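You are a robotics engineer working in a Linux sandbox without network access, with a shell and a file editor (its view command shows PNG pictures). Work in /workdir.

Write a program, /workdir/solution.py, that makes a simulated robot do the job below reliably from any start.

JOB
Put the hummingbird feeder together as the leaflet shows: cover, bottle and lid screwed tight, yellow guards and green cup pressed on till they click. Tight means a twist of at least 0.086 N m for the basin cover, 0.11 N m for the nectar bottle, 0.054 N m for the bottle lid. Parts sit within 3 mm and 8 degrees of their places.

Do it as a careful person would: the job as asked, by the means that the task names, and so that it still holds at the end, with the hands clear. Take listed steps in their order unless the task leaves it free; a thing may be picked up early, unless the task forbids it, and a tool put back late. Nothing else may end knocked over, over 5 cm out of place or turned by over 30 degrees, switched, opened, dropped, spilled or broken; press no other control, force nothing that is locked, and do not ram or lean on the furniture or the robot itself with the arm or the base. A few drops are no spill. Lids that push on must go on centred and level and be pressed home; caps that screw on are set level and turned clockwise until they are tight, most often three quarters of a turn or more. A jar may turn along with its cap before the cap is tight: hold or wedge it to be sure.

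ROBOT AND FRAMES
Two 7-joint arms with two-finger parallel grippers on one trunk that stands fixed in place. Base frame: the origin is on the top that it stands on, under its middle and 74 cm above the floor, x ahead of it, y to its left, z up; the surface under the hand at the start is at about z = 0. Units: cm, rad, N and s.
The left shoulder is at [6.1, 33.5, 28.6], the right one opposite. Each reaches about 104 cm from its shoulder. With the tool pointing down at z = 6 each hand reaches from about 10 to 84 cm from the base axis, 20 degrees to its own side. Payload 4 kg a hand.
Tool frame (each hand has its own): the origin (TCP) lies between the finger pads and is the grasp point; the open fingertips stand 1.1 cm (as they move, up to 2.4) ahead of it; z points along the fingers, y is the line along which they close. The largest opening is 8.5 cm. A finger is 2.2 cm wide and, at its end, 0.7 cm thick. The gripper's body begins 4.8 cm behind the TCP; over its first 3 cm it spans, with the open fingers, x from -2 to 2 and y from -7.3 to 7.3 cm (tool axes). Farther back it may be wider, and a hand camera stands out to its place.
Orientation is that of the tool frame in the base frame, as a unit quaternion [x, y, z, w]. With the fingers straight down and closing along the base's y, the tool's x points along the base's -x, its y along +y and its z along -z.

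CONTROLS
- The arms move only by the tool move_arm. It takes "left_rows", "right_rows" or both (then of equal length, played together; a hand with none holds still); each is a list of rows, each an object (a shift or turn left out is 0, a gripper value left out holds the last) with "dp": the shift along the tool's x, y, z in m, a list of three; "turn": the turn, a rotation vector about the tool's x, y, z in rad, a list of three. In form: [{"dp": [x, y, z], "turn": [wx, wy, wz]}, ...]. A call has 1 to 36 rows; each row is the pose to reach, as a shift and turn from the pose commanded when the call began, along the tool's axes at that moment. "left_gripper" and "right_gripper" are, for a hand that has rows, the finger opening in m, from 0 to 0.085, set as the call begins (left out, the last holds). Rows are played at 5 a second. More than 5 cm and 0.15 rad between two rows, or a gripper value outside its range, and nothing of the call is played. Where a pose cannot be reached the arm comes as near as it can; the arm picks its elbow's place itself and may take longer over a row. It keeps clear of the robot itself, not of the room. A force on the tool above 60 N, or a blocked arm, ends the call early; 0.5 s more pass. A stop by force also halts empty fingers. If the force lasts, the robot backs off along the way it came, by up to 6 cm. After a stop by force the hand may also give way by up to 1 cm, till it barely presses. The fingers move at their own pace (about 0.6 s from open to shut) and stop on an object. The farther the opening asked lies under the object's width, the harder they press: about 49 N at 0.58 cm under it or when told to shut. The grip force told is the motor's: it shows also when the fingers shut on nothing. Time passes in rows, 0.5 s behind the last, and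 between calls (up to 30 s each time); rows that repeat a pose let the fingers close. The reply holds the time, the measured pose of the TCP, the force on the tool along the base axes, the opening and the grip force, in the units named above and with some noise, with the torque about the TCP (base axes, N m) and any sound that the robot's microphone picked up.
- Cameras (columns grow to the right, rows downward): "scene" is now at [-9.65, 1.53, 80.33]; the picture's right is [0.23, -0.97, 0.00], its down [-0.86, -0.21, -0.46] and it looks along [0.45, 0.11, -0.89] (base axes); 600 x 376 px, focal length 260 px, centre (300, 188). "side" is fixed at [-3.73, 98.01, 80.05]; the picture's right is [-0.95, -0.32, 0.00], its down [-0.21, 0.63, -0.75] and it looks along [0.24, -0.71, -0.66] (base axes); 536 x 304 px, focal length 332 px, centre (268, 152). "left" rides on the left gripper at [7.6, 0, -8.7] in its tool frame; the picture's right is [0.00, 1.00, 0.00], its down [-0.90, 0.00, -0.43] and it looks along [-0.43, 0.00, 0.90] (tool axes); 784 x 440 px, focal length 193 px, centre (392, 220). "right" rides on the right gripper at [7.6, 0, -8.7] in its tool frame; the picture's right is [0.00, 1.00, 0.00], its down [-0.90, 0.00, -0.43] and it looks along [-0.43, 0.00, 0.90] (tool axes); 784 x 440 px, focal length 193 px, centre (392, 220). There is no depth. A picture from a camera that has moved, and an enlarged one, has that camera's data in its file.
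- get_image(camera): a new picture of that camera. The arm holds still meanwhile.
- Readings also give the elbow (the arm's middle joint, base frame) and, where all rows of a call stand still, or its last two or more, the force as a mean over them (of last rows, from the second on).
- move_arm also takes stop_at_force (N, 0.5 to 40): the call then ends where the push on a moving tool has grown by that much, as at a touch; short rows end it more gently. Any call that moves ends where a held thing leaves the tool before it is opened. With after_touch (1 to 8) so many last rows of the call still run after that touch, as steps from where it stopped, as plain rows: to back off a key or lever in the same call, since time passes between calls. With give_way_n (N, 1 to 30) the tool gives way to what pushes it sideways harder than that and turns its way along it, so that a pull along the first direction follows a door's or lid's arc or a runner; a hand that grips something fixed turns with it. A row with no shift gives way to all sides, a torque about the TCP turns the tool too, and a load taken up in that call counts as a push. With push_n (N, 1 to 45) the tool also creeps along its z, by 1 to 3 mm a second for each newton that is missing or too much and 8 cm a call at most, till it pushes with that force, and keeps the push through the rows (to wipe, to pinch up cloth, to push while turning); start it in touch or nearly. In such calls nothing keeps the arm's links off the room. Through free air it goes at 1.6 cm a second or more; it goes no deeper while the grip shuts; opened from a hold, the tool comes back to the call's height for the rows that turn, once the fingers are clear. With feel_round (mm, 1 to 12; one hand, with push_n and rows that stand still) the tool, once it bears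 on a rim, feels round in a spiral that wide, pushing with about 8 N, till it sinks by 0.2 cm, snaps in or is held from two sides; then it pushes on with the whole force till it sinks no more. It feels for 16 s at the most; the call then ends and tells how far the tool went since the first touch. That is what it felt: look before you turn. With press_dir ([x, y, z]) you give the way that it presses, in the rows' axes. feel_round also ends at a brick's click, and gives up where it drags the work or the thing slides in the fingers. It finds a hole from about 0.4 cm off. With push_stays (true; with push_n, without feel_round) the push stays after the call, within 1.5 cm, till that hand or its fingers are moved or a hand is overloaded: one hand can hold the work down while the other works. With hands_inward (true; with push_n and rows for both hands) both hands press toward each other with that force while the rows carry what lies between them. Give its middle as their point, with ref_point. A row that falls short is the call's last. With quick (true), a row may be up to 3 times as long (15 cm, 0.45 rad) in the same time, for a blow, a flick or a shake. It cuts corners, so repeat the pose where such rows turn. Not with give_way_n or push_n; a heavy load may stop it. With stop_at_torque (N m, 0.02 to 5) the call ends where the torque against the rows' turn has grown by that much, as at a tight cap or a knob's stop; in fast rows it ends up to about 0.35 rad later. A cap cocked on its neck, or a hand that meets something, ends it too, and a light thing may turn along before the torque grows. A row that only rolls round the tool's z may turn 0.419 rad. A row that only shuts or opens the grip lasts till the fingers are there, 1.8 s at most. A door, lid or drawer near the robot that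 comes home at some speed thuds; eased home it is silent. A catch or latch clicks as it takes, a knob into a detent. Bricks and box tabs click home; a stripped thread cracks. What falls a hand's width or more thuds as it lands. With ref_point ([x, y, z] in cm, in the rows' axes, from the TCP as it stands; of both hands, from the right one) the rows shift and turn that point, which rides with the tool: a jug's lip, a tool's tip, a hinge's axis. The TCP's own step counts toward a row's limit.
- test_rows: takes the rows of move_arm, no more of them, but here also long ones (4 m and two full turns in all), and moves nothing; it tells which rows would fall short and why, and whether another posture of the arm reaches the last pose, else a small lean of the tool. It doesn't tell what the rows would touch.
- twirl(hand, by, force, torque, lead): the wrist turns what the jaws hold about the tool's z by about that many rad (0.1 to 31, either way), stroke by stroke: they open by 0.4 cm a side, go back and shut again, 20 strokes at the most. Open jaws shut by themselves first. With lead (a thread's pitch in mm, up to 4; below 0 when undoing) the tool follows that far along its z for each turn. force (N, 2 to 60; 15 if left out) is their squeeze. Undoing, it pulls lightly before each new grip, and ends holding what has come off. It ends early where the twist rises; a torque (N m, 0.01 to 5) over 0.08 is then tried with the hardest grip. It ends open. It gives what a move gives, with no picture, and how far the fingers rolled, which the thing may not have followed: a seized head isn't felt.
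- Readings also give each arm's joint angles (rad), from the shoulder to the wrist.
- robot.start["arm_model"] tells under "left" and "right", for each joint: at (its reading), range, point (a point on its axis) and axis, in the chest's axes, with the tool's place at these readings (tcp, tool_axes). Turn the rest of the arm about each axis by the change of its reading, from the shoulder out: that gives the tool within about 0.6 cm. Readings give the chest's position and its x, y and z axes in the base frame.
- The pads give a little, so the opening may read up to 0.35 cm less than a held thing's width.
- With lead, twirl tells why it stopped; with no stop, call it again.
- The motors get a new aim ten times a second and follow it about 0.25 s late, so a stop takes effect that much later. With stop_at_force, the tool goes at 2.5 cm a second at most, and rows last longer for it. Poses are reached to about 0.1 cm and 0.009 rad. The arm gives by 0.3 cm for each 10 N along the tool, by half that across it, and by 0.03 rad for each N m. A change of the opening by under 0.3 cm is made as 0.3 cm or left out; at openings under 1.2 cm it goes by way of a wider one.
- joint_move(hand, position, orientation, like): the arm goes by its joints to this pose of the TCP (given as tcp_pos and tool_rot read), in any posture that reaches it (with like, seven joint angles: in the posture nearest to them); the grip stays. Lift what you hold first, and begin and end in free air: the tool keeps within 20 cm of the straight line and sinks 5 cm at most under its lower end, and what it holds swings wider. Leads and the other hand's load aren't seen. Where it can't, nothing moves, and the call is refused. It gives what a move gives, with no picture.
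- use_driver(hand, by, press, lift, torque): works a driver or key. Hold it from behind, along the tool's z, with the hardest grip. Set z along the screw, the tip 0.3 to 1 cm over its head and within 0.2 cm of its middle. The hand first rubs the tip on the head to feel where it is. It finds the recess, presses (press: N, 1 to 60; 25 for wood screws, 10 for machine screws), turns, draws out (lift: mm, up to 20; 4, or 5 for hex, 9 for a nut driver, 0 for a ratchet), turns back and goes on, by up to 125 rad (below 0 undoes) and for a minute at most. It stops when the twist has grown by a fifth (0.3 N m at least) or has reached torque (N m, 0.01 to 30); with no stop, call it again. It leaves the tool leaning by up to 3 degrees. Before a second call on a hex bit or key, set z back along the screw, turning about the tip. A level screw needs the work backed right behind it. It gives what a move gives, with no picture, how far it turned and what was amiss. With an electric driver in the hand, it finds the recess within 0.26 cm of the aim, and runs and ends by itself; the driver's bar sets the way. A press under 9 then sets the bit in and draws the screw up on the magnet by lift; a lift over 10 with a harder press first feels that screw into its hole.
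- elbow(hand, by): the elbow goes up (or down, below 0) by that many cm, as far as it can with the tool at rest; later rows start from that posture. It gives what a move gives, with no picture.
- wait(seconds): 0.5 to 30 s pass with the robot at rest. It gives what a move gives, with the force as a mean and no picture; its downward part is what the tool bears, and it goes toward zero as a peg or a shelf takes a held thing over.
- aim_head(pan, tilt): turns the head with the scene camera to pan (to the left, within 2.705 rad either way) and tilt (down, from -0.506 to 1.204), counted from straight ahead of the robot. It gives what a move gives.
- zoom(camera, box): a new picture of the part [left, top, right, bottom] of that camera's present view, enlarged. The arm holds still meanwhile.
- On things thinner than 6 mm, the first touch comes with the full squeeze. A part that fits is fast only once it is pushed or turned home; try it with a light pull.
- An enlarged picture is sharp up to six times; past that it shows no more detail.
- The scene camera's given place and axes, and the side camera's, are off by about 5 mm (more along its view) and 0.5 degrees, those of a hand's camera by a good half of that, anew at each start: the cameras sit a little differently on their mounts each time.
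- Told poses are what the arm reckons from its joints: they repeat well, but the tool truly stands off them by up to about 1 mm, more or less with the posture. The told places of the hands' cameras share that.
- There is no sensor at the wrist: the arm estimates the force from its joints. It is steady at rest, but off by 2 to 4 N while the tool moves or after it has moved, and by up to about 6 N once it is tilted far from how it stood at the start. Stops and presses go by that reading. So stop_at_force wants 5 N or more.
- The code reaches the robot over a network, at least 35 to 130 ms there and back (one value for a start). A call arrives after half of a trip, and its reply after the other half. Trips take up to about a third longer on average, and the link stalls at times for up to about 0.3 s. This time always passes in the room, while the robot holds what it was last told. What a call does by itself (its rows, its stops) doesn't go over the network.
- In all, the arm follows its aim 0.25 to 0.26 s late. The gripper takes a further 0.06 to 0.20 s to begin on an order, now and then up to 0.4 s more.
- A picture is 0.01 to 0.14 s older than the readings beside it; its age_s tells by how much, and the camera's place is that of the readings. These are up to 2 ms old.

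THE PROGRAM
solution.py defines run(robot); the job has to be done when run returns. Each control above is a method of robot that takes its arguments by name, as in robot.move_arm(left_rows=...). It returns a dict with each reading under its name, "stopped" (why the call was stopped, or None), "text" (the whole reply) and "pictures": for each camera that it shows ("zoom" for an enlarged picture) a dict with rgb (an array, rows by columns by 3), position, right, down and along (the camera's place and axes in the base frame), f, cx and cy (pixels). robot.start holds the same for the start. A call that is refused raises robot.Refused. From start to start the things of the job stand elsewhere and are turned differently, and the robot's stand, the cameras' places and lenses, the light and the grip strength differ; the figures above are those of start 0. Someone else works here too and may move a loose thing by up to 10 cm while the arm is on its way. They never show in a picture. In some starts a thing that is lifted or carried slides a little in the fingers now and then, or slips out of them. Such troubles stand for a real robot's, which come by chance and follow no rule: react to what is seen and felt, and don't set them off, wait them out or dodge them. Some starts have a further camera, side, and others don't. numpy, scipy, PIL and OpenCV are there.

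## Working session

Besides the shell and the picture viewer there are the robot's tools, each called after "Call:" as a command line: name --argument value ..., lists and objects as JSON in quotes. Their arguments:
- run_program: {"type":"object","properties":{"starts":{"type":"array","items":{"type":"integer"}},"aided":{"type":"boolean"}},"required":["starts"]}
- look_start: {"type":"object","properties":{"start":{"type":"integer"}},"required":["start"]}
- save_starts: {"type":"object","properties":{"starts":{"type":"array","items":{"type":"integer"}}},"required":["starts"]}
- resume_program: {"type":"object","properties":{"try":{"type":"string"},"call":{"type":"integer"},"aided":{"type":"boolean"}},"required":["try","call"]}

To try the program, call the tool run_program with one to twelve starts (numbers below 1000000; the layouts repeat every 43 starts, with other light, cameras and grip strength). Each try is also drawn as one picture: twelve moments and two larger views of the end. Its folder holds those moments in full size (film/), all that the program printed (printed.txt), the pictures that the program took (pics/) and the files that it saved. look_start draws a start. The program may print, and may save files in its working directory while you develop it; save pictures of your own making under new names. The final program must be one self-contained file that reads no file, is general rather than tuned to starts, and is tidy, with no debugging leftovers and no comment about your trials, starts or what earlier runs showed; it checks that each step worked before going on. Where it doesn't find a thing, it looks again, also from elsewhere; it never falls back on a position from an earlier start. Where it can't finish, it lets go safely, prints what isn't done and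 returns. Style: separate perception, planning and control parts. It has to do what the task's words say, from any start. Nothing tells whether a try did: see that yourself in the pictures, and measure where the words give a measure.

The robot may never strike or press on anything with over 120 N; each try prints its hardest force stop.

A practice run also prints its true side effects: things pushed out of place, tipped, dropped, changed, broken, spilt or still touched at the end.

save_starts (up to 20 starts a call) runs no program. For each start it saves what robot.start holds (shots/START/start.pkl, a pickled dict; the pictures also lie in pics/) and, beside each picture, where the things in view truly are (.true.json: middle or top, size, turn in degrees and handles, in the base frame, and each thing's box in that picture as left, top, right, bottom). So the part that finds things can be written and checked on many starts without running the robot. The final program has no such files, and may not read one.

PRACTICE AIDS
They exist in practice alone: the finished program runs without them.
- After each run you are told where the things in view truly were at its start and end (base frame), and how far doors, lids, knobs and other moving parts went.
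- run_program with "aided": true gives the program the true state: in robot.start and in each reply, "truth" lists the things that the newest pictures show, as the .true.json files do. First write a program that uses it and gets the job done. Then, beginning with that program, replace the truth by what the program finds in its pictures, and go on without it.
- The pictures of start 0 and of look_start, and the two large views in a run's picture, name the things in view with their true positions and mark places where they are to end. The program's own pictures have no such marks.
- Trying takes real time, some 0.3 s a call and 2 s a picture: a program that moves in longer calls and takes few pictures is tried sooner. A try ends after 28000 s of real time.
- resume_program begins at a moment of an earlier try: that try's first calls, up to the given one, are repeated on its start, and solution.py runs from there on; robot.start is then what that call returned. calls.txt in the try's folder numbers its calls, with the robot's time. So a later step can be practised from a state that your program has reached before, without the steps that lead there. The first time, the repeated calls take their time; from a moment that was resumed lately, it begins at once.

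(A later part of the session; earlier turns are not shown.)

```bash
cd /workdir && ls && wc -l src/*.py && free -m
```

```text
__pycache__
dev
pics
runs
shots
solution.py
src
start0
view
   94 src/10_geometry.py
  245 src/20_parts.py
  365 src/30_vision.py
  219 src/35_scene.py
   97 src/40_kin.py
  395 src/45_planner.py
  216 src/50_control.py
  219 src/55_handler.py
  229 src/60_job.py
 2079 total
               total        used        free      shared  buff/cache   available
Mem:            3984         287        3787          13          67        3697
Swap:              0           0           0
```

```bash
cd /workdir && cat src/10*.py src/20*.py
```

```text
"""Assembles the hummingbird feeder in the order of its leaflet.

Units are cm, rad and N. A pose is a 4 x 4 matrix in the robot's base frame.
A part's own frame has its origin in the middle of its underside and z along its axis.
"""
from copy import copy
from dataclasses import dataclass

import cv2
import numpy as np
from scipy.spatial.transform import Rotation

HANDS = ("left", "right")
UP = np.array([0.0, 0.0, 1.0])


# ======================================================================================
# Geometry
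# ======================================================================================

def norm(v):
    return np.linalg.norm(v, axis=-1)


def unit(v):
    v = np.asarray(v, float)
    return v / np.maximum(norm(v)[..., None], 1e-12)


def wrap(angle, period=2 * np.pi):
    return (angle + period / 2) % period - period / 2


def heading(angle):
    return np.array([np.cos(angle), np.sin(angle), 0.0])


def azimuth(v):
    return np.arctan2(v[..., 1], v[..., 0])


def shift(x=0.0, y=0.0, z=0.0):
    pose = np.eye(4)
    pose[:3, 3] = x, y, z
    return pose


def turn(x=0.0, y=0.0, z=0.0):
    """A pure rotation, given as a rotation vector."""
    pose = np.eye(4)
    pose[:3, :3] = Rotation.from_rotvec([x, y, z]).as_matrix()
    return pose


def inverse(pose):
    return np.linalg.inv(pose)


def apply(pose, points):
    """Points moved by a pose, or by each of a stack of poses."""
    return points @ np.swapaxes(pose[..., :3, :3], -1, -2) + pose[..., None, :3, 3]


def rotation_vector(pose):
    return Rotation.from_matrix(pose[..., :3, :3]).as_rotvec()


def tilt_of(pose):
    return np.arccos(np.clip(pose[2, 2], -1, 1))


def yaw_of(pose):
    return azimuth(pose[:3, 0])


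def standing(place, yaw=0.0, z=0.0):
    return shift(place[0], place[1], z) @ turn(z=yaw)


def pointing_down(place, yaw, lean=0.0):
    """Tool pose with the camera's side toward yaw; a lean lays the wrist over toward that side."""
    return shift(*place) @ turn(z=yaw) @ turn(y=lean) @ turn(x=np.pi)


def level_grid(cells, middle):
    """A square grid of points round a middle, on its level."""
    return np.stack([*np.meshgrid(cells, cells), np.zeros((len(cells),) * 2)], -1) + middle


def segment_distance(points, a, b):
    along = np.clip((points - a) @ (b - a) / max((b - a) @ (b - a), 1e-9), 0, 1)
    return norm(points - a - along[..., None] * (b - a))


# ======================================================================================
# What the parts and the gripper look like
# ======================================================================================

def lathe(*profile, at=(0.0, 0.0, 0.0), sides=64):
    """Corner points of a convex solid of revolution with the given (radius, height) profile."""
    around = np.array([heading(a) for a in np.arange(sides) * 2 * np.pi / sides])
    return np.vstack([radius * around + height * UP for radius, height in profile]) + at


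def box(xs, ys, zs):
    return np.array([(x, y, z) for x in xs for y in ys for z in zs], float)


def repeated(piece, times):
    return [apply(turn(z=2 * np.pi * i / times), piece) for i in range(times)]


def hoop(inner, outer, bottom, top, sides=40):
    """A ring as convex segments."""
    return repeated(np.array([r * heading(a) + z * UP for r in (inner, outer) for z in (bottom, top)
                              for a in (0, 2 * np.pi / sides)]), sides)


@dataclass(eq=False)
class Kind:
    """A kind of part.

    layers: (tone, convex pieces) whose outlines show in that tone of a picture.
    solids: (inner radius, outer radius, bottom, top) of rings that enclose it.
    blob: its most telling spot: (height on the axis, radii that have the first layer's tone,
        radii that lack it).
    grip: (radius, height, width, lowest fingertip height) of the place where it is held upright.
    seat: the height of its underside in the finished feeder.
    period: the turn after which it looks the same, 0 if it is round.
    rests: the (tilt, height of the origin) in which it may lie on the table.
    details: further layers that show only from close by.
    """
    name: str
    layers: list
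    solids: list
    blob: tuple
    grip: tuple = ()
    seat: float = 0.0
    period: float = 0.0
    rests: tuple = ((0.0, 0.0),)
    count: int = 1
    details: tuple = ()

    @property
    def radius(self):
        return max(solid[1] for solid in self.solids)

    @property
    def height(self):
        return max(solid[3] for solid in self.solids)

    @property
    def pieces(self):
        return [piece for _, pieces in self.layers for piece in pieces]

    @property
    def hulls(self):
        """Convex pieces that enclose it."""
        return [piece for inner, outer, bottom, top in self.solids
                for piece in (hoop(inner, outer, bottom, top) if inner else [lathe((outer, bottom), (outer, top))])]

    @property
    def surface(self):
        """Points all over its outside."""
        return np.vstack([lathe(*[(outer, z) for z in np.linspace(bottom, top, 2 + int((top - bottom) / 3))],
                                sides=6 + int(2 * outer)) for _, outer, bottom, top in self.solids])


PORT_RADIUS, PORT_TIP, NECK_TIP, RIDGE_TOP = 4.4, 2.85, 2.9, 1.3
PORT = lathe((0.32, 1.2), (0.32, 2.68), (0.2, 2.82), at=(PORT_RADIUS, 0, 0), sides=16)

BASIN = Kind(
    "feeder basin",
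    [("red", [lathe((4.2, 0), (5.6, 1.5), (5.6, 3.45)), lathe((6.2, 1.5), (6.2, 1.6))]),
     ("gleam", hoop(5.28, 5.6, 3.45, 3.45))],
    [(0, 6.2, 0, 1.6), (5.25, 5.6, 0, 3.45)], (1.7, (0, 5), (7, 8)), grip=(5.44, 2.75, 0.35, 1.9))
RING = Kind(
    "perch ring",
    [("red", hoop(8.1, 8.7, 0, 1) + hoop(5.7, 6.16, 0, 1)),
     ("red", repeated(box((6.2, 8.1), (-0.33, 0.33), (0.3, 0.7)), 4))],
    [(8.1, 8.7, 0, 1), (5.7, 6.2, 0, 1)], (0.5, (8, 8.8), (9.6, 10.6)), grip=(8.38, 0.6, 0.7, 0.15),
    seat=1.6, period=np.pi / 2)
COVER = Kind(
    "basin cover",
    [("red", [lathe((6.15, 0), (6.15, 1.05), (6.05, 1.15))]), ("dark", [lathe((0.87, NECK_TIP))]),
     ("shade", repeated(PORT, 4))],
    [(0, 6.15, 0, 1.2), (0, 1.3, 0, NECK_TIP)], (0.7, (1.5, 5.5), (6.8, 7.8)), grip=(0, 2.2, 2.6, 1.45),
    seat=2.58, period=np.pi / 2)
FLOWER = Kind(
    "port flower",
    [("white", [lathe((1.1, 0.75))] + repeated(lathe((0.52, 0.75), at=(0.96, 0, 0), sides=20), 6))],
    [(0, 1.5, 0, 0.8)], (0.7, (0.5, 1.2), (1.9, 2.5)), grip=(0, 0.45, 2.72, 0.1),
    seat=3.8, period=np.pi / 3, count=4, details=(("dark", [lathe((0.375, 0.78), sides=24)]),))
GUARD = Kind(
    "bee guard",
    [("yellow", [lathe((0.745, 0), (0.745, 1.08), (0.7, 1.17), (0.53, 1.35), (0.15, 1.4), sides=32)])],
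    [(0, 0.75, 0, 1.4)], (0.7, (0, 0.55), (1.3, 1.9)), grip=(0, 0.6, 1.48, 0.25), seat=4.6, count=4)
SEAL = Kind(
    "seal ring",
    [("dark", hoop(1.365, 2, 0, 0.39, sides=32))],
    [(0, 2, 0, 0.4)], (0.2, (1.35, 2), (2.3, 2.7)), grip=(0, 0.2, 3.1, -0.4),
    seat=3.8, rests=((0.0, RIDGE_TOP), (0.0, 0.0)))
BLOCK = Kind(
    "drying block",
    [("wood", [box((-3, 3), (-2.5, 2.5), (0, 0.5)), box((-0.5, 0.5), (-2.5, 2.5), (0.5, RIDGE_TOP))])],
    [(0, 3.9, 0, 0.5), (0, 1, 0, RIDGE_TOP)], (0.5, (0, 2.8), (4.3, 5.3)), period=np.pi)
BOTTLE = Kind(
    "nectar bottle",
    [("red", [lathe((1.97, 0), (1.97, 1.55))]), ("pale", [lathe((1.9, 1.55), (2.62, 3.4), (2.62, 12.5))])],
    [(0, 2, 0, 1.5), (0, 2.6, 1.5, 12.5)], (0.8, (0, 1.1), (3, 3.8)), grip=(0, 11.5, 5.12, 10.2),
    seat=4.2, rests=((np.pi / 2, 2.6), (0.0, 0.0)), details=(("bore", [lathe((1.3, 1.55))]),))
LID = Kind(
    "bottle lid",
    [("red", [lathe((3, 0), (3, 1.16), (2.8, 1.27)), lathe((0.375, 1.4), (0.375, 2.4), sides=16)])],
    [(0, 3, 0, 1.4), (0, 0.4, 0, 2.4)], (0.7, (0, 2.5), (3.7, 4.5)), grip=(0, 0.8, 5.93, 0.2), seat=15.8)
MOAT = Kind(
    "ant moat",
    [("green", [lathe((1.68, 0), (1.68, 1)), lathe((2.06, 1), (2.06, 1.3), (2.5, 3.6)),
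                lathe((0.4, 3.6), (0.4, 4.7), (0.2, 6.5), sides=12)])],
    [(0, 2.5, 0, 3.6), (0, 1, 0, 6.6)], (2.2, (0, 1.7), (3.6, 4.4)), grip=(0, 3.3, 4.97, 2.1),
    seat=17.2, rests=((np.radians(81), 1.88), (0.0, 0.0)), details=(("dark", [lathe((2.19, 3.6))]),))
HUB = lathe((6.16, 1.5), (6.16, 2.6))
RINGED_BASIN = Kind(
    "basin with ring",
    [("red", hoop(8.1, 8.7, RING.seat, RING.seat + 1) + [HUB, BASIN.pieces[0]]), BASIN.layers[1]],
    BASIN.solids, (2.6, (0, 5.5), (10, 11)))
CLOSED_BASIN = Kind(
    "basin with cover",
    [("red", hoop(8.1, 8.7, RING.seat, RING.seat + 1) + [HUB, COVER.pieces[0] + COVER.seat * UP])],
    BASIN.solids, (3.2, (1.5, 5.5), (10, 11)))
BOTTLE_MOUTH = Kind("bottle's mouth", [("pale", [lathe((2.62, 12.5))])], BOTTLE.solids, ())
KINDS = (COVER, RING, BASIN, LID, BOTTLE, MOAT, BLOCK, SEAL, FLOWER, GUARD)

# The leaflet's frame lies in the middle of its foot line, with x toward its prop.
LEAFLET_HALF_WIDTH, LEAFLET_DEPTH = 21.0, 19.3
LEAFLET_RISE = np.array([13.4, 0.0, 26.5])
LEAFLET_FOOT = box((0, LEAFLET_DEPTH), (-LEAFLET_HALF_WIDTH, LEAFLET_HALF_WIDTH), (0,))
LEAFLET_FACE = np.vstack([LEAFLET_FOOT[:2], LEAFLET_FOOT[:2] + LEAFLET_RISE])
# The table's frame lies in its middle, with x toward the long edge behind the leaflet.
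TABLE_HALVES = np.array([41.0, 68.0])


@dataclass(eq=False)
class Thing:
    kind: Kind
    pose: np.ndarray
    score: float = 1.0

    @property
    def place(self):
        return self.pose[:3, 3]

    @property
    def middle(self):
        return self.place + self.pose[:3, 2] * self.kind.height / 2

    @property
    def upright(self):
        return tilt_of(self.pose) < 0.3

    @property
    def top(self):
        return apply(self.pose, self.kind.surface)[:, 2].max()

    def move_to(self, pose):
        """Takes on a new pose, in that one of its equal-looking turns which is nearest to the old."""
        if self.upright and tilt_of(pose) < 0.3:
            change = wrap(yaw_of(pose) - yaw_of(self.pose))
            kept = wrap(change, self.kind.period) if self.kind.period else 0.0
            pose = pose @ turn(z=kept - change)
        self.pose = pose

    def distance(self, points):
        local = apply(inverse(self.pose), points)
        radius, height = norm(local[..., :2]), local[..., 2]
        gaps = []
        for inner, outer, bottom, top in self.kind.solids:
            across = np.maximum(radius - outer, inner - radius if inner else -np.inf)
            along = np.maximum(bottom - height, height - top)
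            gaps.append(np.hypot(np.maximum(across, 0), np.maximum(along, 0))
                        + np.minimum(np.maximum(across, along), 0))
        return np.min(gaps, axis=0)

    def floor_distance(self, places):
        """The distance from its footprint, seen from above."""
        inset = self.pose[:3, 2] * min(self.kind.radius, self.kind.height / 2) * 0.6
        ends = self.place + inset, self.place + self.pose[:3, 2] * self.kind.height - inset
        return segment_distance(places[..., :2], ends[0][:2], ends[1][:2]) - self.kind.radius


PAD_HALF_WIDTH = 1.1
FULL_OPENING = 8.5


def tip_reach(opening):
    """How far the fingertips stand ahead of the TCP; the fingers swing on 5.715 cm links."""
    return 2.44 - 5.715 + np.sqrt(5.715 ** 2 - (opening / 2 - 0.55) ** 2)


def pad_linings(opening):
    """The dark rubber on the two pads, in the tool frame."""
    tip = tip_reach(opening)
    edge = [(PAD_HALF_WIDTH - 0.5 + 0.5 * np.cos(a), tip - 0.5 + 0.5 * np.sin(a)) for a in np.linspace(0, np.pi / 2, 5)]
    return repeated(np.array([(side * x, opening / 2 + y, z) for x, z in edge + [(PAD_HALF_WIDTH, tip - 3.75)]
                              for side in (-1, 1) for y in (0.03, 0.17)]), 2)


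def gripper_pieces(opening):
    """All of the gripper that its own camera sees, in the tool frame."""
    tip, half, across = tip_reach(opening), opening / 2, (-PAD_HALF_WIDTH, PAD_HALF_WIDTH)
    pad = box(across, (half, half + 0.76), (tip - 3.75, tip))
    back = box(across, (half + 0.7, half + 1.35), (tip - 3.9, tip - 0.6))
    links = np.vstack([box((-1.5, 1.5), (half, half + 3.4), (tip - 3.8, tip - 5)), box((-2, 2), (0.6, 7.2), (-9.3,))])
    return repeated(pad, 2) + repeated(back, 2) + repeated(links, 2) + [box((-2, 2), (-3.2, 3.2), (-9.3, -4.9))]


def capsule_piece(a, b, radius):
    ball = lathe(*[(radius * np.cos(up), radius * np.sin(up)) for up in np.radians([-80, -40, 0, 40, 80])], sides=10)
    return np.vstack([ball + a, ball + b])


def finger_spheres(opening):
    """Rows of (x, y, z, radius) in the tool frame that cover the two fingers."""
    tip, half = tip_reach(opening), opening / 2
    one = [(x, half + 0.36, tip - 0.36, 0.36) for x in (-0.74, 0, 0.74)]
    one += [(x, half + 0.68, tip - back, 0.68) for x in (-0.45, 0.45) for back in (1.2, 2.3, 3.4)]
    return np.vstack([one, np.multiply(one, (1, -1, 1, 1))])


def hand_spheres(opening):
    """Rows of (x, y, z, radius) in the tool frame that cover the gripper's body, camera and wrist."""
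    tip, half = tip_reach(opening), opening / 2
    one = [(0, half + 1.9, tip - 5.4, 1.5), (0, 4.2 + half / 2.6, tip - 7.6, 1.7), (0, 5.4, tip - 9.8, 1.8),
           (0, 1.8, -7.4, 2.6), (6, 3, -15.3, 2.6)]
    middle = [(0, 0, -11.8, 4.1), (8, 0, -10.1, 2.2), (5, 0, -12, 1.5), (-4.4, 0, -10.3, 2.3),
              (0, 0, -17, 4.8), (0, 0, -23, 4.8)]
    return np.vstack([one, np.multiply(one, (1, -1, 1, 1)), middle])
```

```bash
cd /workdir && cat src/30*.py
```

```text
# ======================================================================================
# Perception: finding parts and fitting their outlines in single pictures
# ======================================================================================

def excess(a, b):
    return (a - b) / (a + b + 16)


# For each tone: how it follows from red, green and blue, and the step that counts as an edge.
TONES = {
    "red": (lambda r, g, b: excess(r, g), 0.14),
    "yellow": (lambda r, g, b: excess(np.minimum(r, g), b), 0.14),
    "green": (lambda r, g, b: excess(2 * g, b + np.maximum(0.75 * r, b)), 0.07),
    "wood": (lambda r, g, b: excess(r, b), 0.08),
    "white": (lambda r, g, b: np.log(np.minimum(g, b) + 30), 0.12),
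    "dark": (lambda r, g, b: -np.log(r + 30), 0.2),
    "pale": (lambda r, g, b: np.log(b + 30), 0.03),
    "bore": (lambda r, g, b: excess(g + b, 2 * r), 0.012),
    "gleam": (lambda r, g, b: np.log(r + 30), 0.06),
    "shade": (lambda r, g, b: np.log(r + 30), 0.04),
}
# Outlines that only the light draws: their lack proves nothing. A shade may fall either way.
LIGHT_TONES = ("gleam", "shade")


class View:
    """A picture with its camera, and with the regions in which something is known to be in the way."""

    def __init__(self, picture):
        self.rgb = cv2.GaussianBlur(np.float32(picture["rgb"]), (0, 0), 0.6)
        self.place = np.array(picture["position"], float)
        self.axes = np.column_stack([picture["right"], picture["down"], picture["along"]])
        self.focal = picture["f"]
        self.centre = np.array([picture["cx"], picture["cy"]]) - 0.5
        self.clear = np.ones(self.rgb.shape[:2], np.uint8)
        self.tones = {}

    def moved(self, pose):
        self.place, self.axes = pose[:3, :3] @ self.place + pose[:3, 3], pose[:3, :3] @ self.axes
        return self

    def without(self, things, margin=0.0):
        """The same view with some more things in the way."""
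        other = copy(self)
        other.clear = self.clear.copy()
        for thing in things:
            other.hide(thing.kind.hulls, thing.pose, margin)
        return other

    def depth(self, points):
        return (points - self.place) @ self.axes[:, 2]

    def project(self, points):
        local = (points - self.place) @ self.axes
        return self.centre + self.focal * local[..., :2] / np.maximum(local[..., 2:], 1e-3)

    def pixel_size(self, point):
        return max(self.depth(point), 1.0) / self.focal

    def sample(self, tone, pixels):
        if tone not in self.tones:
            self.tones[tone] = TONES[tone][0](*cv2.split(self.rgb))
        return self.read(self.tones[tone], pixels, cv2.INTER_LINEAR, cv2.BORDER_REPLICATE)

    def shows(self, pixels):
        return self.read(self.clear, pixels, cv2.INTER_NEAREST, cv2.BORDER_CONSTANT) > 0

    @staticmethod
    def read(image, pixels, interpolation, border):
        grid = np.float32(np.clip(pixels, -100, 1e4)).reshape(len(pixels), -1, 2)
        if not grid.size:
            return np.zeros(pixels.shape[:-1])
        return cv2.remap(image, grid, None, interpolation, borderMode=border).reshape(pixels.shape[:-1])

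    def paint(self, mask, pieces, pose):
        """Fills the silhouettes of convex pieces into a mask and returns their corners in turn."""
        rims = []
        for piece in pieces:
            points = apply(pose, piece)
            points = points[self.depth(points) > 0.5]
            if len(points) > 2:
                pixels = np.float32(self.project(points))
                order = cv2.convexHull(pixels, returnPoints=False)[:, 0]
                corners = pixels[order]
                if np.abs(corners).max() > 2 * max(mask.shape):
                    frame = np.float32([(-1, -1), (1, -1), (1, 1), (-1, 1)]) * max(mask.shape)
                    corners = cv2.intersectConvexConvex(corners, frame)[1]
                if corners is not None:
                    cv2.fillConvexPoly(mask, np.int32(np.round(corners * 8)), 1, shift=3)
                rims.append(points[order])
        return rims

    def hide(self, pieces, pose=np.eye(4), margin=0.0):
        """Marks the pieces as being in the way, with a margin in rad around them."""
        mask = np.zeros_like(self.clear)
        self.paint(mask, pieces, pose)
        self.clear[cv2.dilate(mask, np.ones((1 + 2 * int(margin * self.focal),) * 2)) > 0] = 0

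    def outline(self, pieces, pose, alike=()):
        """Points in plain view on the joint silhouette of the pieces, their outward normals in the picture,
        and the number of points on all of it. It has no edge where it meets pieces that look alike."""
        mask = np.zeros_like(self.clear)
        self.paint(mask, alike, pose)
        rims = self.paint(mask, pieces, pose)
        if not rims:
            return np.zeros((0, 3)), np.zeros((0, 2)), 100
        starts, ends = np.vstack(rims), np.vstack([np.roll(rim, -1, 0) for rim in rims])
        sides = self.project(ends) - self.project(starts)
        run = np.append(0, np.cumsum(norm(sides)))
        count = int(np.clip(run[-1], 12, 110 + 8 * len(pieces)))
        side, part = np.divmod(np.interp((np.arange(count) + 0.5) / count * run[-1], run, np.arange(len(run))), 1)
        side = np.minimum(side.astype(int), len(sides) - 1)
        points = starts[side] + part[:, None] * (ends - starts)[side]
        normals = unit(sides[side, ::-1] * [1, -1])
        pixels = self.project(points)
        outer = self.read(mask, pixels + 1.6 * normals, cv2.INTER_NEAREST, cv2.BORDER_CONSTANT) == 0
        seen = outer & self.shows(pixels + 3 * normals) & self.shows(pixels - 3 * normals)
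        return points[seen], normals[seen], max(outer.sum(), 1)

    def share_seen(self, thing):
        points, _, size = self.outline(thing.kind.pieces, thing.pose)
        return len(points) / size

    def steps(self, tone, pixels, normals, gap):
        """How sharply the tone falls along the normals, in units of the step that counts as an edge."""
        fall = self.sample(tone, pixels - gap * normals) - self.sample(tone, pixels + gap * normals)
        return (np.abs(fall) if tone == "shade" else fall) / TONES[tone][1]

    def edges(self, tone, points, normals, reach):
        """The offset in pixels to the best edge within reach of each point, and its strength."""
        offsets = np.linspace(-reach, reach, 25)
        spacing = offsets[1] - offsets[0]
        pixels = self.project(points)[:, None] + offsets[:, None] * normals[:, None]
        steps = self.steps(tone, pixels, normals[:, None], max(1.4, spacing)) * self.shows(pixels)
        best = np.argmax(steps * (1 - 0.6 * (offsets / reach) ** 2), axis=1)
        strength = steps[np.arange(len(best)), best]
        near = np.abs(offsets - offsets[best, None]) <= max(2.5, 1.5 * spacing)
        weights = np.maximum(steps - 0.5 * strength[:, None], 1e-6) * near
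        return weights @ offsets / weights.sum(axis=1), strength


@dataclass
class Fit:
    """A fitted pose; for each layer, its tone, the number of points on its outline, the share
    of them in view and the share of those on an edge."""
    pose: np.ndarray
    tones: list
    sizes: np.ndarray
    seen: np.ndarray
    support: np.ndarray

    def score(self, enough):
        """How well the picture bears the fit out, if that share of the first outline is enough to see."""
        shown = np.minimum(1, self.seen / enough)
        weights = np.minimum(self.sizes, 100) * shown + 1e-6
        telling = [tone not in LIGHT_TONES for tone in self.tones]
        return float(shown[0] * max(np.average(self.support, weights=weights * chosen) for chosen in (telling, 1)))


def screens(view, layers, pose, pieces, tone):
    """The other pieces in front of which a layer shows no edge: those of its tone, and glass that hides it."""
    eye = apply(inverse(pose), view.place)[0]
    return [piece for other, others in layers if others is not pieces for piece in others
            if other == tone or (other, tone) == ("pale", "red") and eye[2] > piece[:, 2].min()]


def fit_outline(view, layers, pose, frame, spread, reach):
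    """Moves a model until its outlines lie on the picture's edges.

    spread: how far it is expected to be off, along and about the frame's axes; 0 holds it fast.
    reach: how far from the outline an edge is sought at first.
    """
    free = np.flatnonzero(spread)
    prior = np.diag(1 / np.asarray(spread, float)[free] ** 2)
    pixel = view.pixel_size(frame[:3, 3])
    fine = max(2.5, 0.13 / pixel)
    nudges = [frame @ shift(*d[:3]) @ turn(*d[3:]) @ inverse(frame) for d in 1e-3 * np.eye(6)[free]]
    change, result = np.zeros(6), pose
    for span in [*np.geomspace(max(reach / pixel, fine), fine, 4), fine]:
        slopes, misses, weights, sizes, seen, support = [], [], [], [], [], []
        for tone, pieces in layers:
            points, normals, size = view.outline(pieces, result, screens(view, layers, result, pieces, tone))
            sizes.append(size)
            seen.append(len(points) / size)
            if not len(points):
                support.append(0.0)
                continue
            offsets, strength = view.edges(tone, points, normals, span)
            support.append(np.mean((strength > 1) & (np.abs(offsets) < 0.65 * fine)))
            moves = [view.project(apply(nudge, points)) - view.project(points) for nudge in nudges]
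            slopes.append(1e3 * np.einsum("kni,ni->nk", moves, normals))
            misses.append(offsets)
            weights.append(np.clip(strength - 0.5, 0, 1.5) * 12 / max(size, 40))
        if not slopes:
            break
        slopes, misses, weights = np.vstack(slopes), np.hstack(misses), np.hstack(weights)
        step = np.zeros(len(free))
        for scale in span * np.array([1.0, 0.5, 0.3, 0.25]):
            trust = weights / (1 + ((misses - slopes @ step) / scale) ** 2) ** 2 / (0.3 * span) ** 2
            step = np.linalg.solve(slopes.T * trust @ slopes + prior, slopes.T * trust @ misses - prior @ change[free])
        change[free] += step
        result = frame @ shift(*change[:3]) @ turn(*change[3:]) @ inverse(frame) @ pose
    return Fit(result, [tone for tone, _ in layers], np.array(sizes), np.array(seen), np.array(support))


def outline_match(view, layers, pose, gap):
    """A quick, tolerant measure of how well the outlines lie on edges."""
    total = 0.0
    for tone, pieces in layers:
        points, normals, _ = view.outline(pieces, pose)
        if len(points):
            steps = view.steps(tone, view.project(points), normals, max(1.5, gap / view.pixel_size(points[0])))
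            total += np.tanh(steps / 3).sum() / max(len(points), 10)
    return total


def spot_blobs(view, kind, height, middle, radius):
    """Likely places of a kind's blob on the level at that height, best first."""
    _, inner, outer = kind.blob
    tone = kind.layers[0][0]
    cell = float(np.clip(outer[0] / 10, 0.2, 0.4))
    level = level_grid(np.arange(-radius - outer[1], radius + outer[1], cell), np.append(middle[:2], height))
    pixels = view.project(level)
    shown = np.float32(view.shows(pixels) & (view.depth(level) > 1))
    values = np.float32(view.sample(tone, pixels)) * shown
    span = np.arange(-np.ceil(outer[1] / cell), np.ceil(outer[1] / cell) + 1) * cell
    distance = np.hypot(*np.meshgrid(span, span))
    means, valid = [], norm(level[..., :2] - middle[:2]) <= radius
    for low, high in (inner, outer):
        kernel = np.float32((distance >= low) & (distance <= high))
        share = cv2.filter2D(shown, -1, kernel / kernel.sum())
        means.append(cv2.filter2D(values, -1, kernel / kernel.sum()) / np.maximum(share, 0.05))
        valid &= share > 0.2
    response = np.float32((means[0] - means[1]) * valid)
    peaks = (response > 0.7 * TONES[tone][1]) & (response >= cv2.dilate(response, np.ones((9, 9))))
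    return level[peaks][np.argsort(-response[peaks])]


def fit_resting(view, kind, pose, reach, rise=0.0):
    """Fits a part that rests on a level surface; its score tells how well the picture bears it out."""
    turns = 0.3 if kind.period or tilt_of(pose) > 0.3 else 0.0
    frame = shift(*Thing(kind, pose).middle)
    fit = fit_outline(view, kind.layers, pose, frame, (5, 5, rise, 0, 0, turns), reach)
    return Thing(kind, fit.pose, fit.score(0.5))


def fit_held(view, kind, tool, grasp, opening, slide=0.06):
    """Fits a part between the fingers; grasp is the tool's pose in the part's frame, as far as known,
    and slide is how far the part may be off along the fingers."""
    layers, pose = kind.layers + list(kind.details), tool @ inverse(grasp)
    if kind is SEAL:
        squeeze = inverse(pose) @ tool @ np.diag([1, opening / (2 * kind.radius), 1, 1]) @ inverse(tool) @ pose
        layers = [(tone, [apply(squeeze, piece) for piece in pieces]) for tone, pieces in layers]
    size = max(kind.radius, kind.height / 2)
    spread = (0.3, 0.04, slide, 0.003 * size, 0.008 * size, 0.02 * bool(kind.period))
    fit = fit_outline(view, layers, pose, tool @ shift(z=tip_reach(opening) - 0.6), spread, 0.5 + slide / 2)
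    return Thing(kind, fit.pose, fit.score(0.25))


def fit_pads(view, tool, opening):
    """How far the fingers show off the tool's pose, in the tool frame; None if they don't show clearly."""
    pose = tool
    for reach in (0.8, 0.3):
        fit = fit_outline(view, [("dark", pad_linings(opening))], pose, tool, (0.5, 0.5, 0.5, 0, 0, 0), reach)
        pose = fit.pose
    return (inverse(tool) @ pose)[:3, 3] if fit.support[0] > 0.8 else None


def fit_any_turn(view, kind, spot, tilt, height, yaw=0.0):
    """Fits a resting part that has its blob near the spot and may be turned any way from the yaw."""
    lying = tilt > 0.3
    if kind.period and not lying:
        pose = standing(spot, yaw, height)
        spot = fit_outline(view, kind.layers[:1], pose, pose, (5, 5, 0, 0, 0, 0), 0.8).pose[:3, 3]
    turns = np.arange(0, 2 * np.pi, 0.2) if lying else np.arange(0, kind.period + 0.01, 0.07) - kind.period / 2
    poses = [standing(spot, yaw + by, height) @ shift(x=-kind.blob[0] * np.sin(tilt)) @ turn(y=tilt) for by in turns]
    layers = kind.layers if lying else kind.layers[1:] or kind.layers
    matches = [outline_match(view, layers, pose, 0.5 if lying else 0.15) for pose in poses]
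    fits = [fit_resting(view, kind, poses[i], 0.8 if lying or not kind.period else 0.35)
            for i in np.argsort(matches)[-3 if lying else -1:]]
    return max(fits, key=lambda thing: thing.score)


def detect(view, kind, middle, radius, allowed, yaw=0.0):
    """Parts of a kind that may rest within a circle, at spots that are allowed, best first."""
    found = []
    for tilt, height in kind.rests:
        for rise in (0.0, 1.5) if kind is BOTTLE and tilt else (0.0,):
            spots = spot_blobs(view, kind, height + kind.blob[0] * np.cos(tilt) + rise, middle, radius)
            for spot in spots[allowed(spots)][:2 * kind.count + 2]:
                found.append(fit_any_turn(view, kind, spot, tilt, height, yaw))
    return sorted(found, key=lambda thing: -thing.score)


def weigh(views, guess):
    """The guess as refitted in the view that bears it out best, scored by how much all views speak for it."""
    fits = [fit_resting(view, guess.kind, guess.pose, 1.0) for view in views if view.share_seen(guess) > 0.5]
    best = max(fits, key=lambda thing: thing.score, default=guess)
    return Thing(guess.kind, best.pose, sum(max(thing.score - 0.55, -0.25) for thing in fits))


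def leaflet_match(view, places, yaw):
    """How much the view shows a light rectangle with red print on it, if the leaflet stands at those places."""
    steps, margin = np.linspace(0.06, 0.94, 7), 0.035
    corner, sides = LEAFLET_FACE[0], [LEAFLET_FACE[1] - LEAFLET_FACE[0], LEAFLET_RISE]

    def pixels(spots, at):
        return view.project(at[:, None] + apply(turn(z=yaw), corner + np.array(spots) @ sides))

    inside, outside = (pixels([spot for t in steps for spot in ((t, d), (t, 1 - d), (d, t), (1 - d, t))], places)
                       for d in (margin, -margin))
    fall = np.tanh(4 * (view.sample("white", inside) - view.sample("white", outside)))
    match = (fall * view.shows(inside) * view.shows(outside)).mean(axis=1)
    likely = np.flatnonzero(match > 0.1)
    if len(likely):
        red = view.sample("red", pixels([(u, v) for u in steps for v in steps], places[likely]))
        printed = np.mean(red > np.median(red, axis=1, keepdims=True) + 0.1, axis=1)
        match[likely] *= np.clip(printed / 0.06, 0.3, 1)
    normal = np.cross(*sides) @ turn(z=yaw)[:3, :3].T
    return match * ((places - view.place) @ normal > 0)


def find_leaflet(views, reach):
    """The pose of the leaflet that all views together bear out best, or None."""
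    places = level_grid(np.arange(-reach, reach, 1.5), 0).reshape(-1, 3)
    places = places[(norm(places) < reach) & (places[:, 0] > -reach / 4)]
    yaws = np.arange(0, 2 * np.pi, np.pi / 36)
    matches = np.array([sum(leaflet_match(view, places, yaw) for view in views) for yaw in yaws])
    if matches.max() < 0.6:
        return None
    row, column = np.unravel_index(np.argmax(matches), matches.shape)
    pose = standing(places[column], yaws[row])
    fits = [fit_outline(view, [("white", [LEAFLET_FACE])], pose, pose, (1, 1, 0, 0, 0, 0.05), 1.5) for view in views]
    return max(fits, key=lambda fit: fit.score(1)).pose


def edge_field(view, level):
    """The colour edges on a grid of points, as complex numbers whose angle is twice that of their normal."""
    pixels = view.project(level)
    tones = [cv2.GaussianBlur(gain * view.sample(tone, pixels), (0, 0), 1) for tone, gain in (("white", 1), ("wood", 5))]
    field = sum((along_x + 1j * along_y) ** 2 for along_y, along_x in map(np.gradient, tones))
    shown = cv2.erode(np.uint8(view.shows(pixels) & (view.depth(level) > 1)), np.ones((5, 5)))
    return field / (np.abs(field) + 0.02 ** 2) * shown


def find_table(views, leaflet):
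    """The pose of the table under the robot and the leaflet, with edges along its rim and none inside; or None."""
    half = int(norm(TABLE_HALVES)) + 2
    level = level_grid(np.arange(-2.0 * half, 2 * half + 1), 0)
    field = sum(edge_field(view, level) for view in views)
    offsets = level[half:-half, half:-half]
    carried = np.vstack([np.zeros(3), apply(leaflet, LEAFLET_FOOT[:2])])
    best, pose = 0.4 * 4 * TABLE_HALVES.sum(), None
    for yaw in yaw_of(leaflet) + np.radians(np.arange(-45, 45, 0.5)):
        axes = turn(z=yaw)[:3, :2]
        beyond = np.abs(offsets @ axes) - TABLE_HALVES
        rim = beyond.max(axis=-1)
        kernel = (np.maximum(1 - np.abs(rim), 0) - (np.abs(rim + 5) < 2) / 8) * np.sign(beyond @ (1, -1))
        match = cv2.filter2D(np.real(field * np.exp(-2j * yaw)), -1, kernel)[half:-half, half:-half]
        match *= np.all(np.abs((carried - offsets[..., None, :]) @ axes) < TABLE_HALVES, axis=(-1, -2))
        if match.max() > best:
            best, pose = match.max(), standing(offsets.reshape(-1, 3)[match.argmax()], yaw)
    return pose
```

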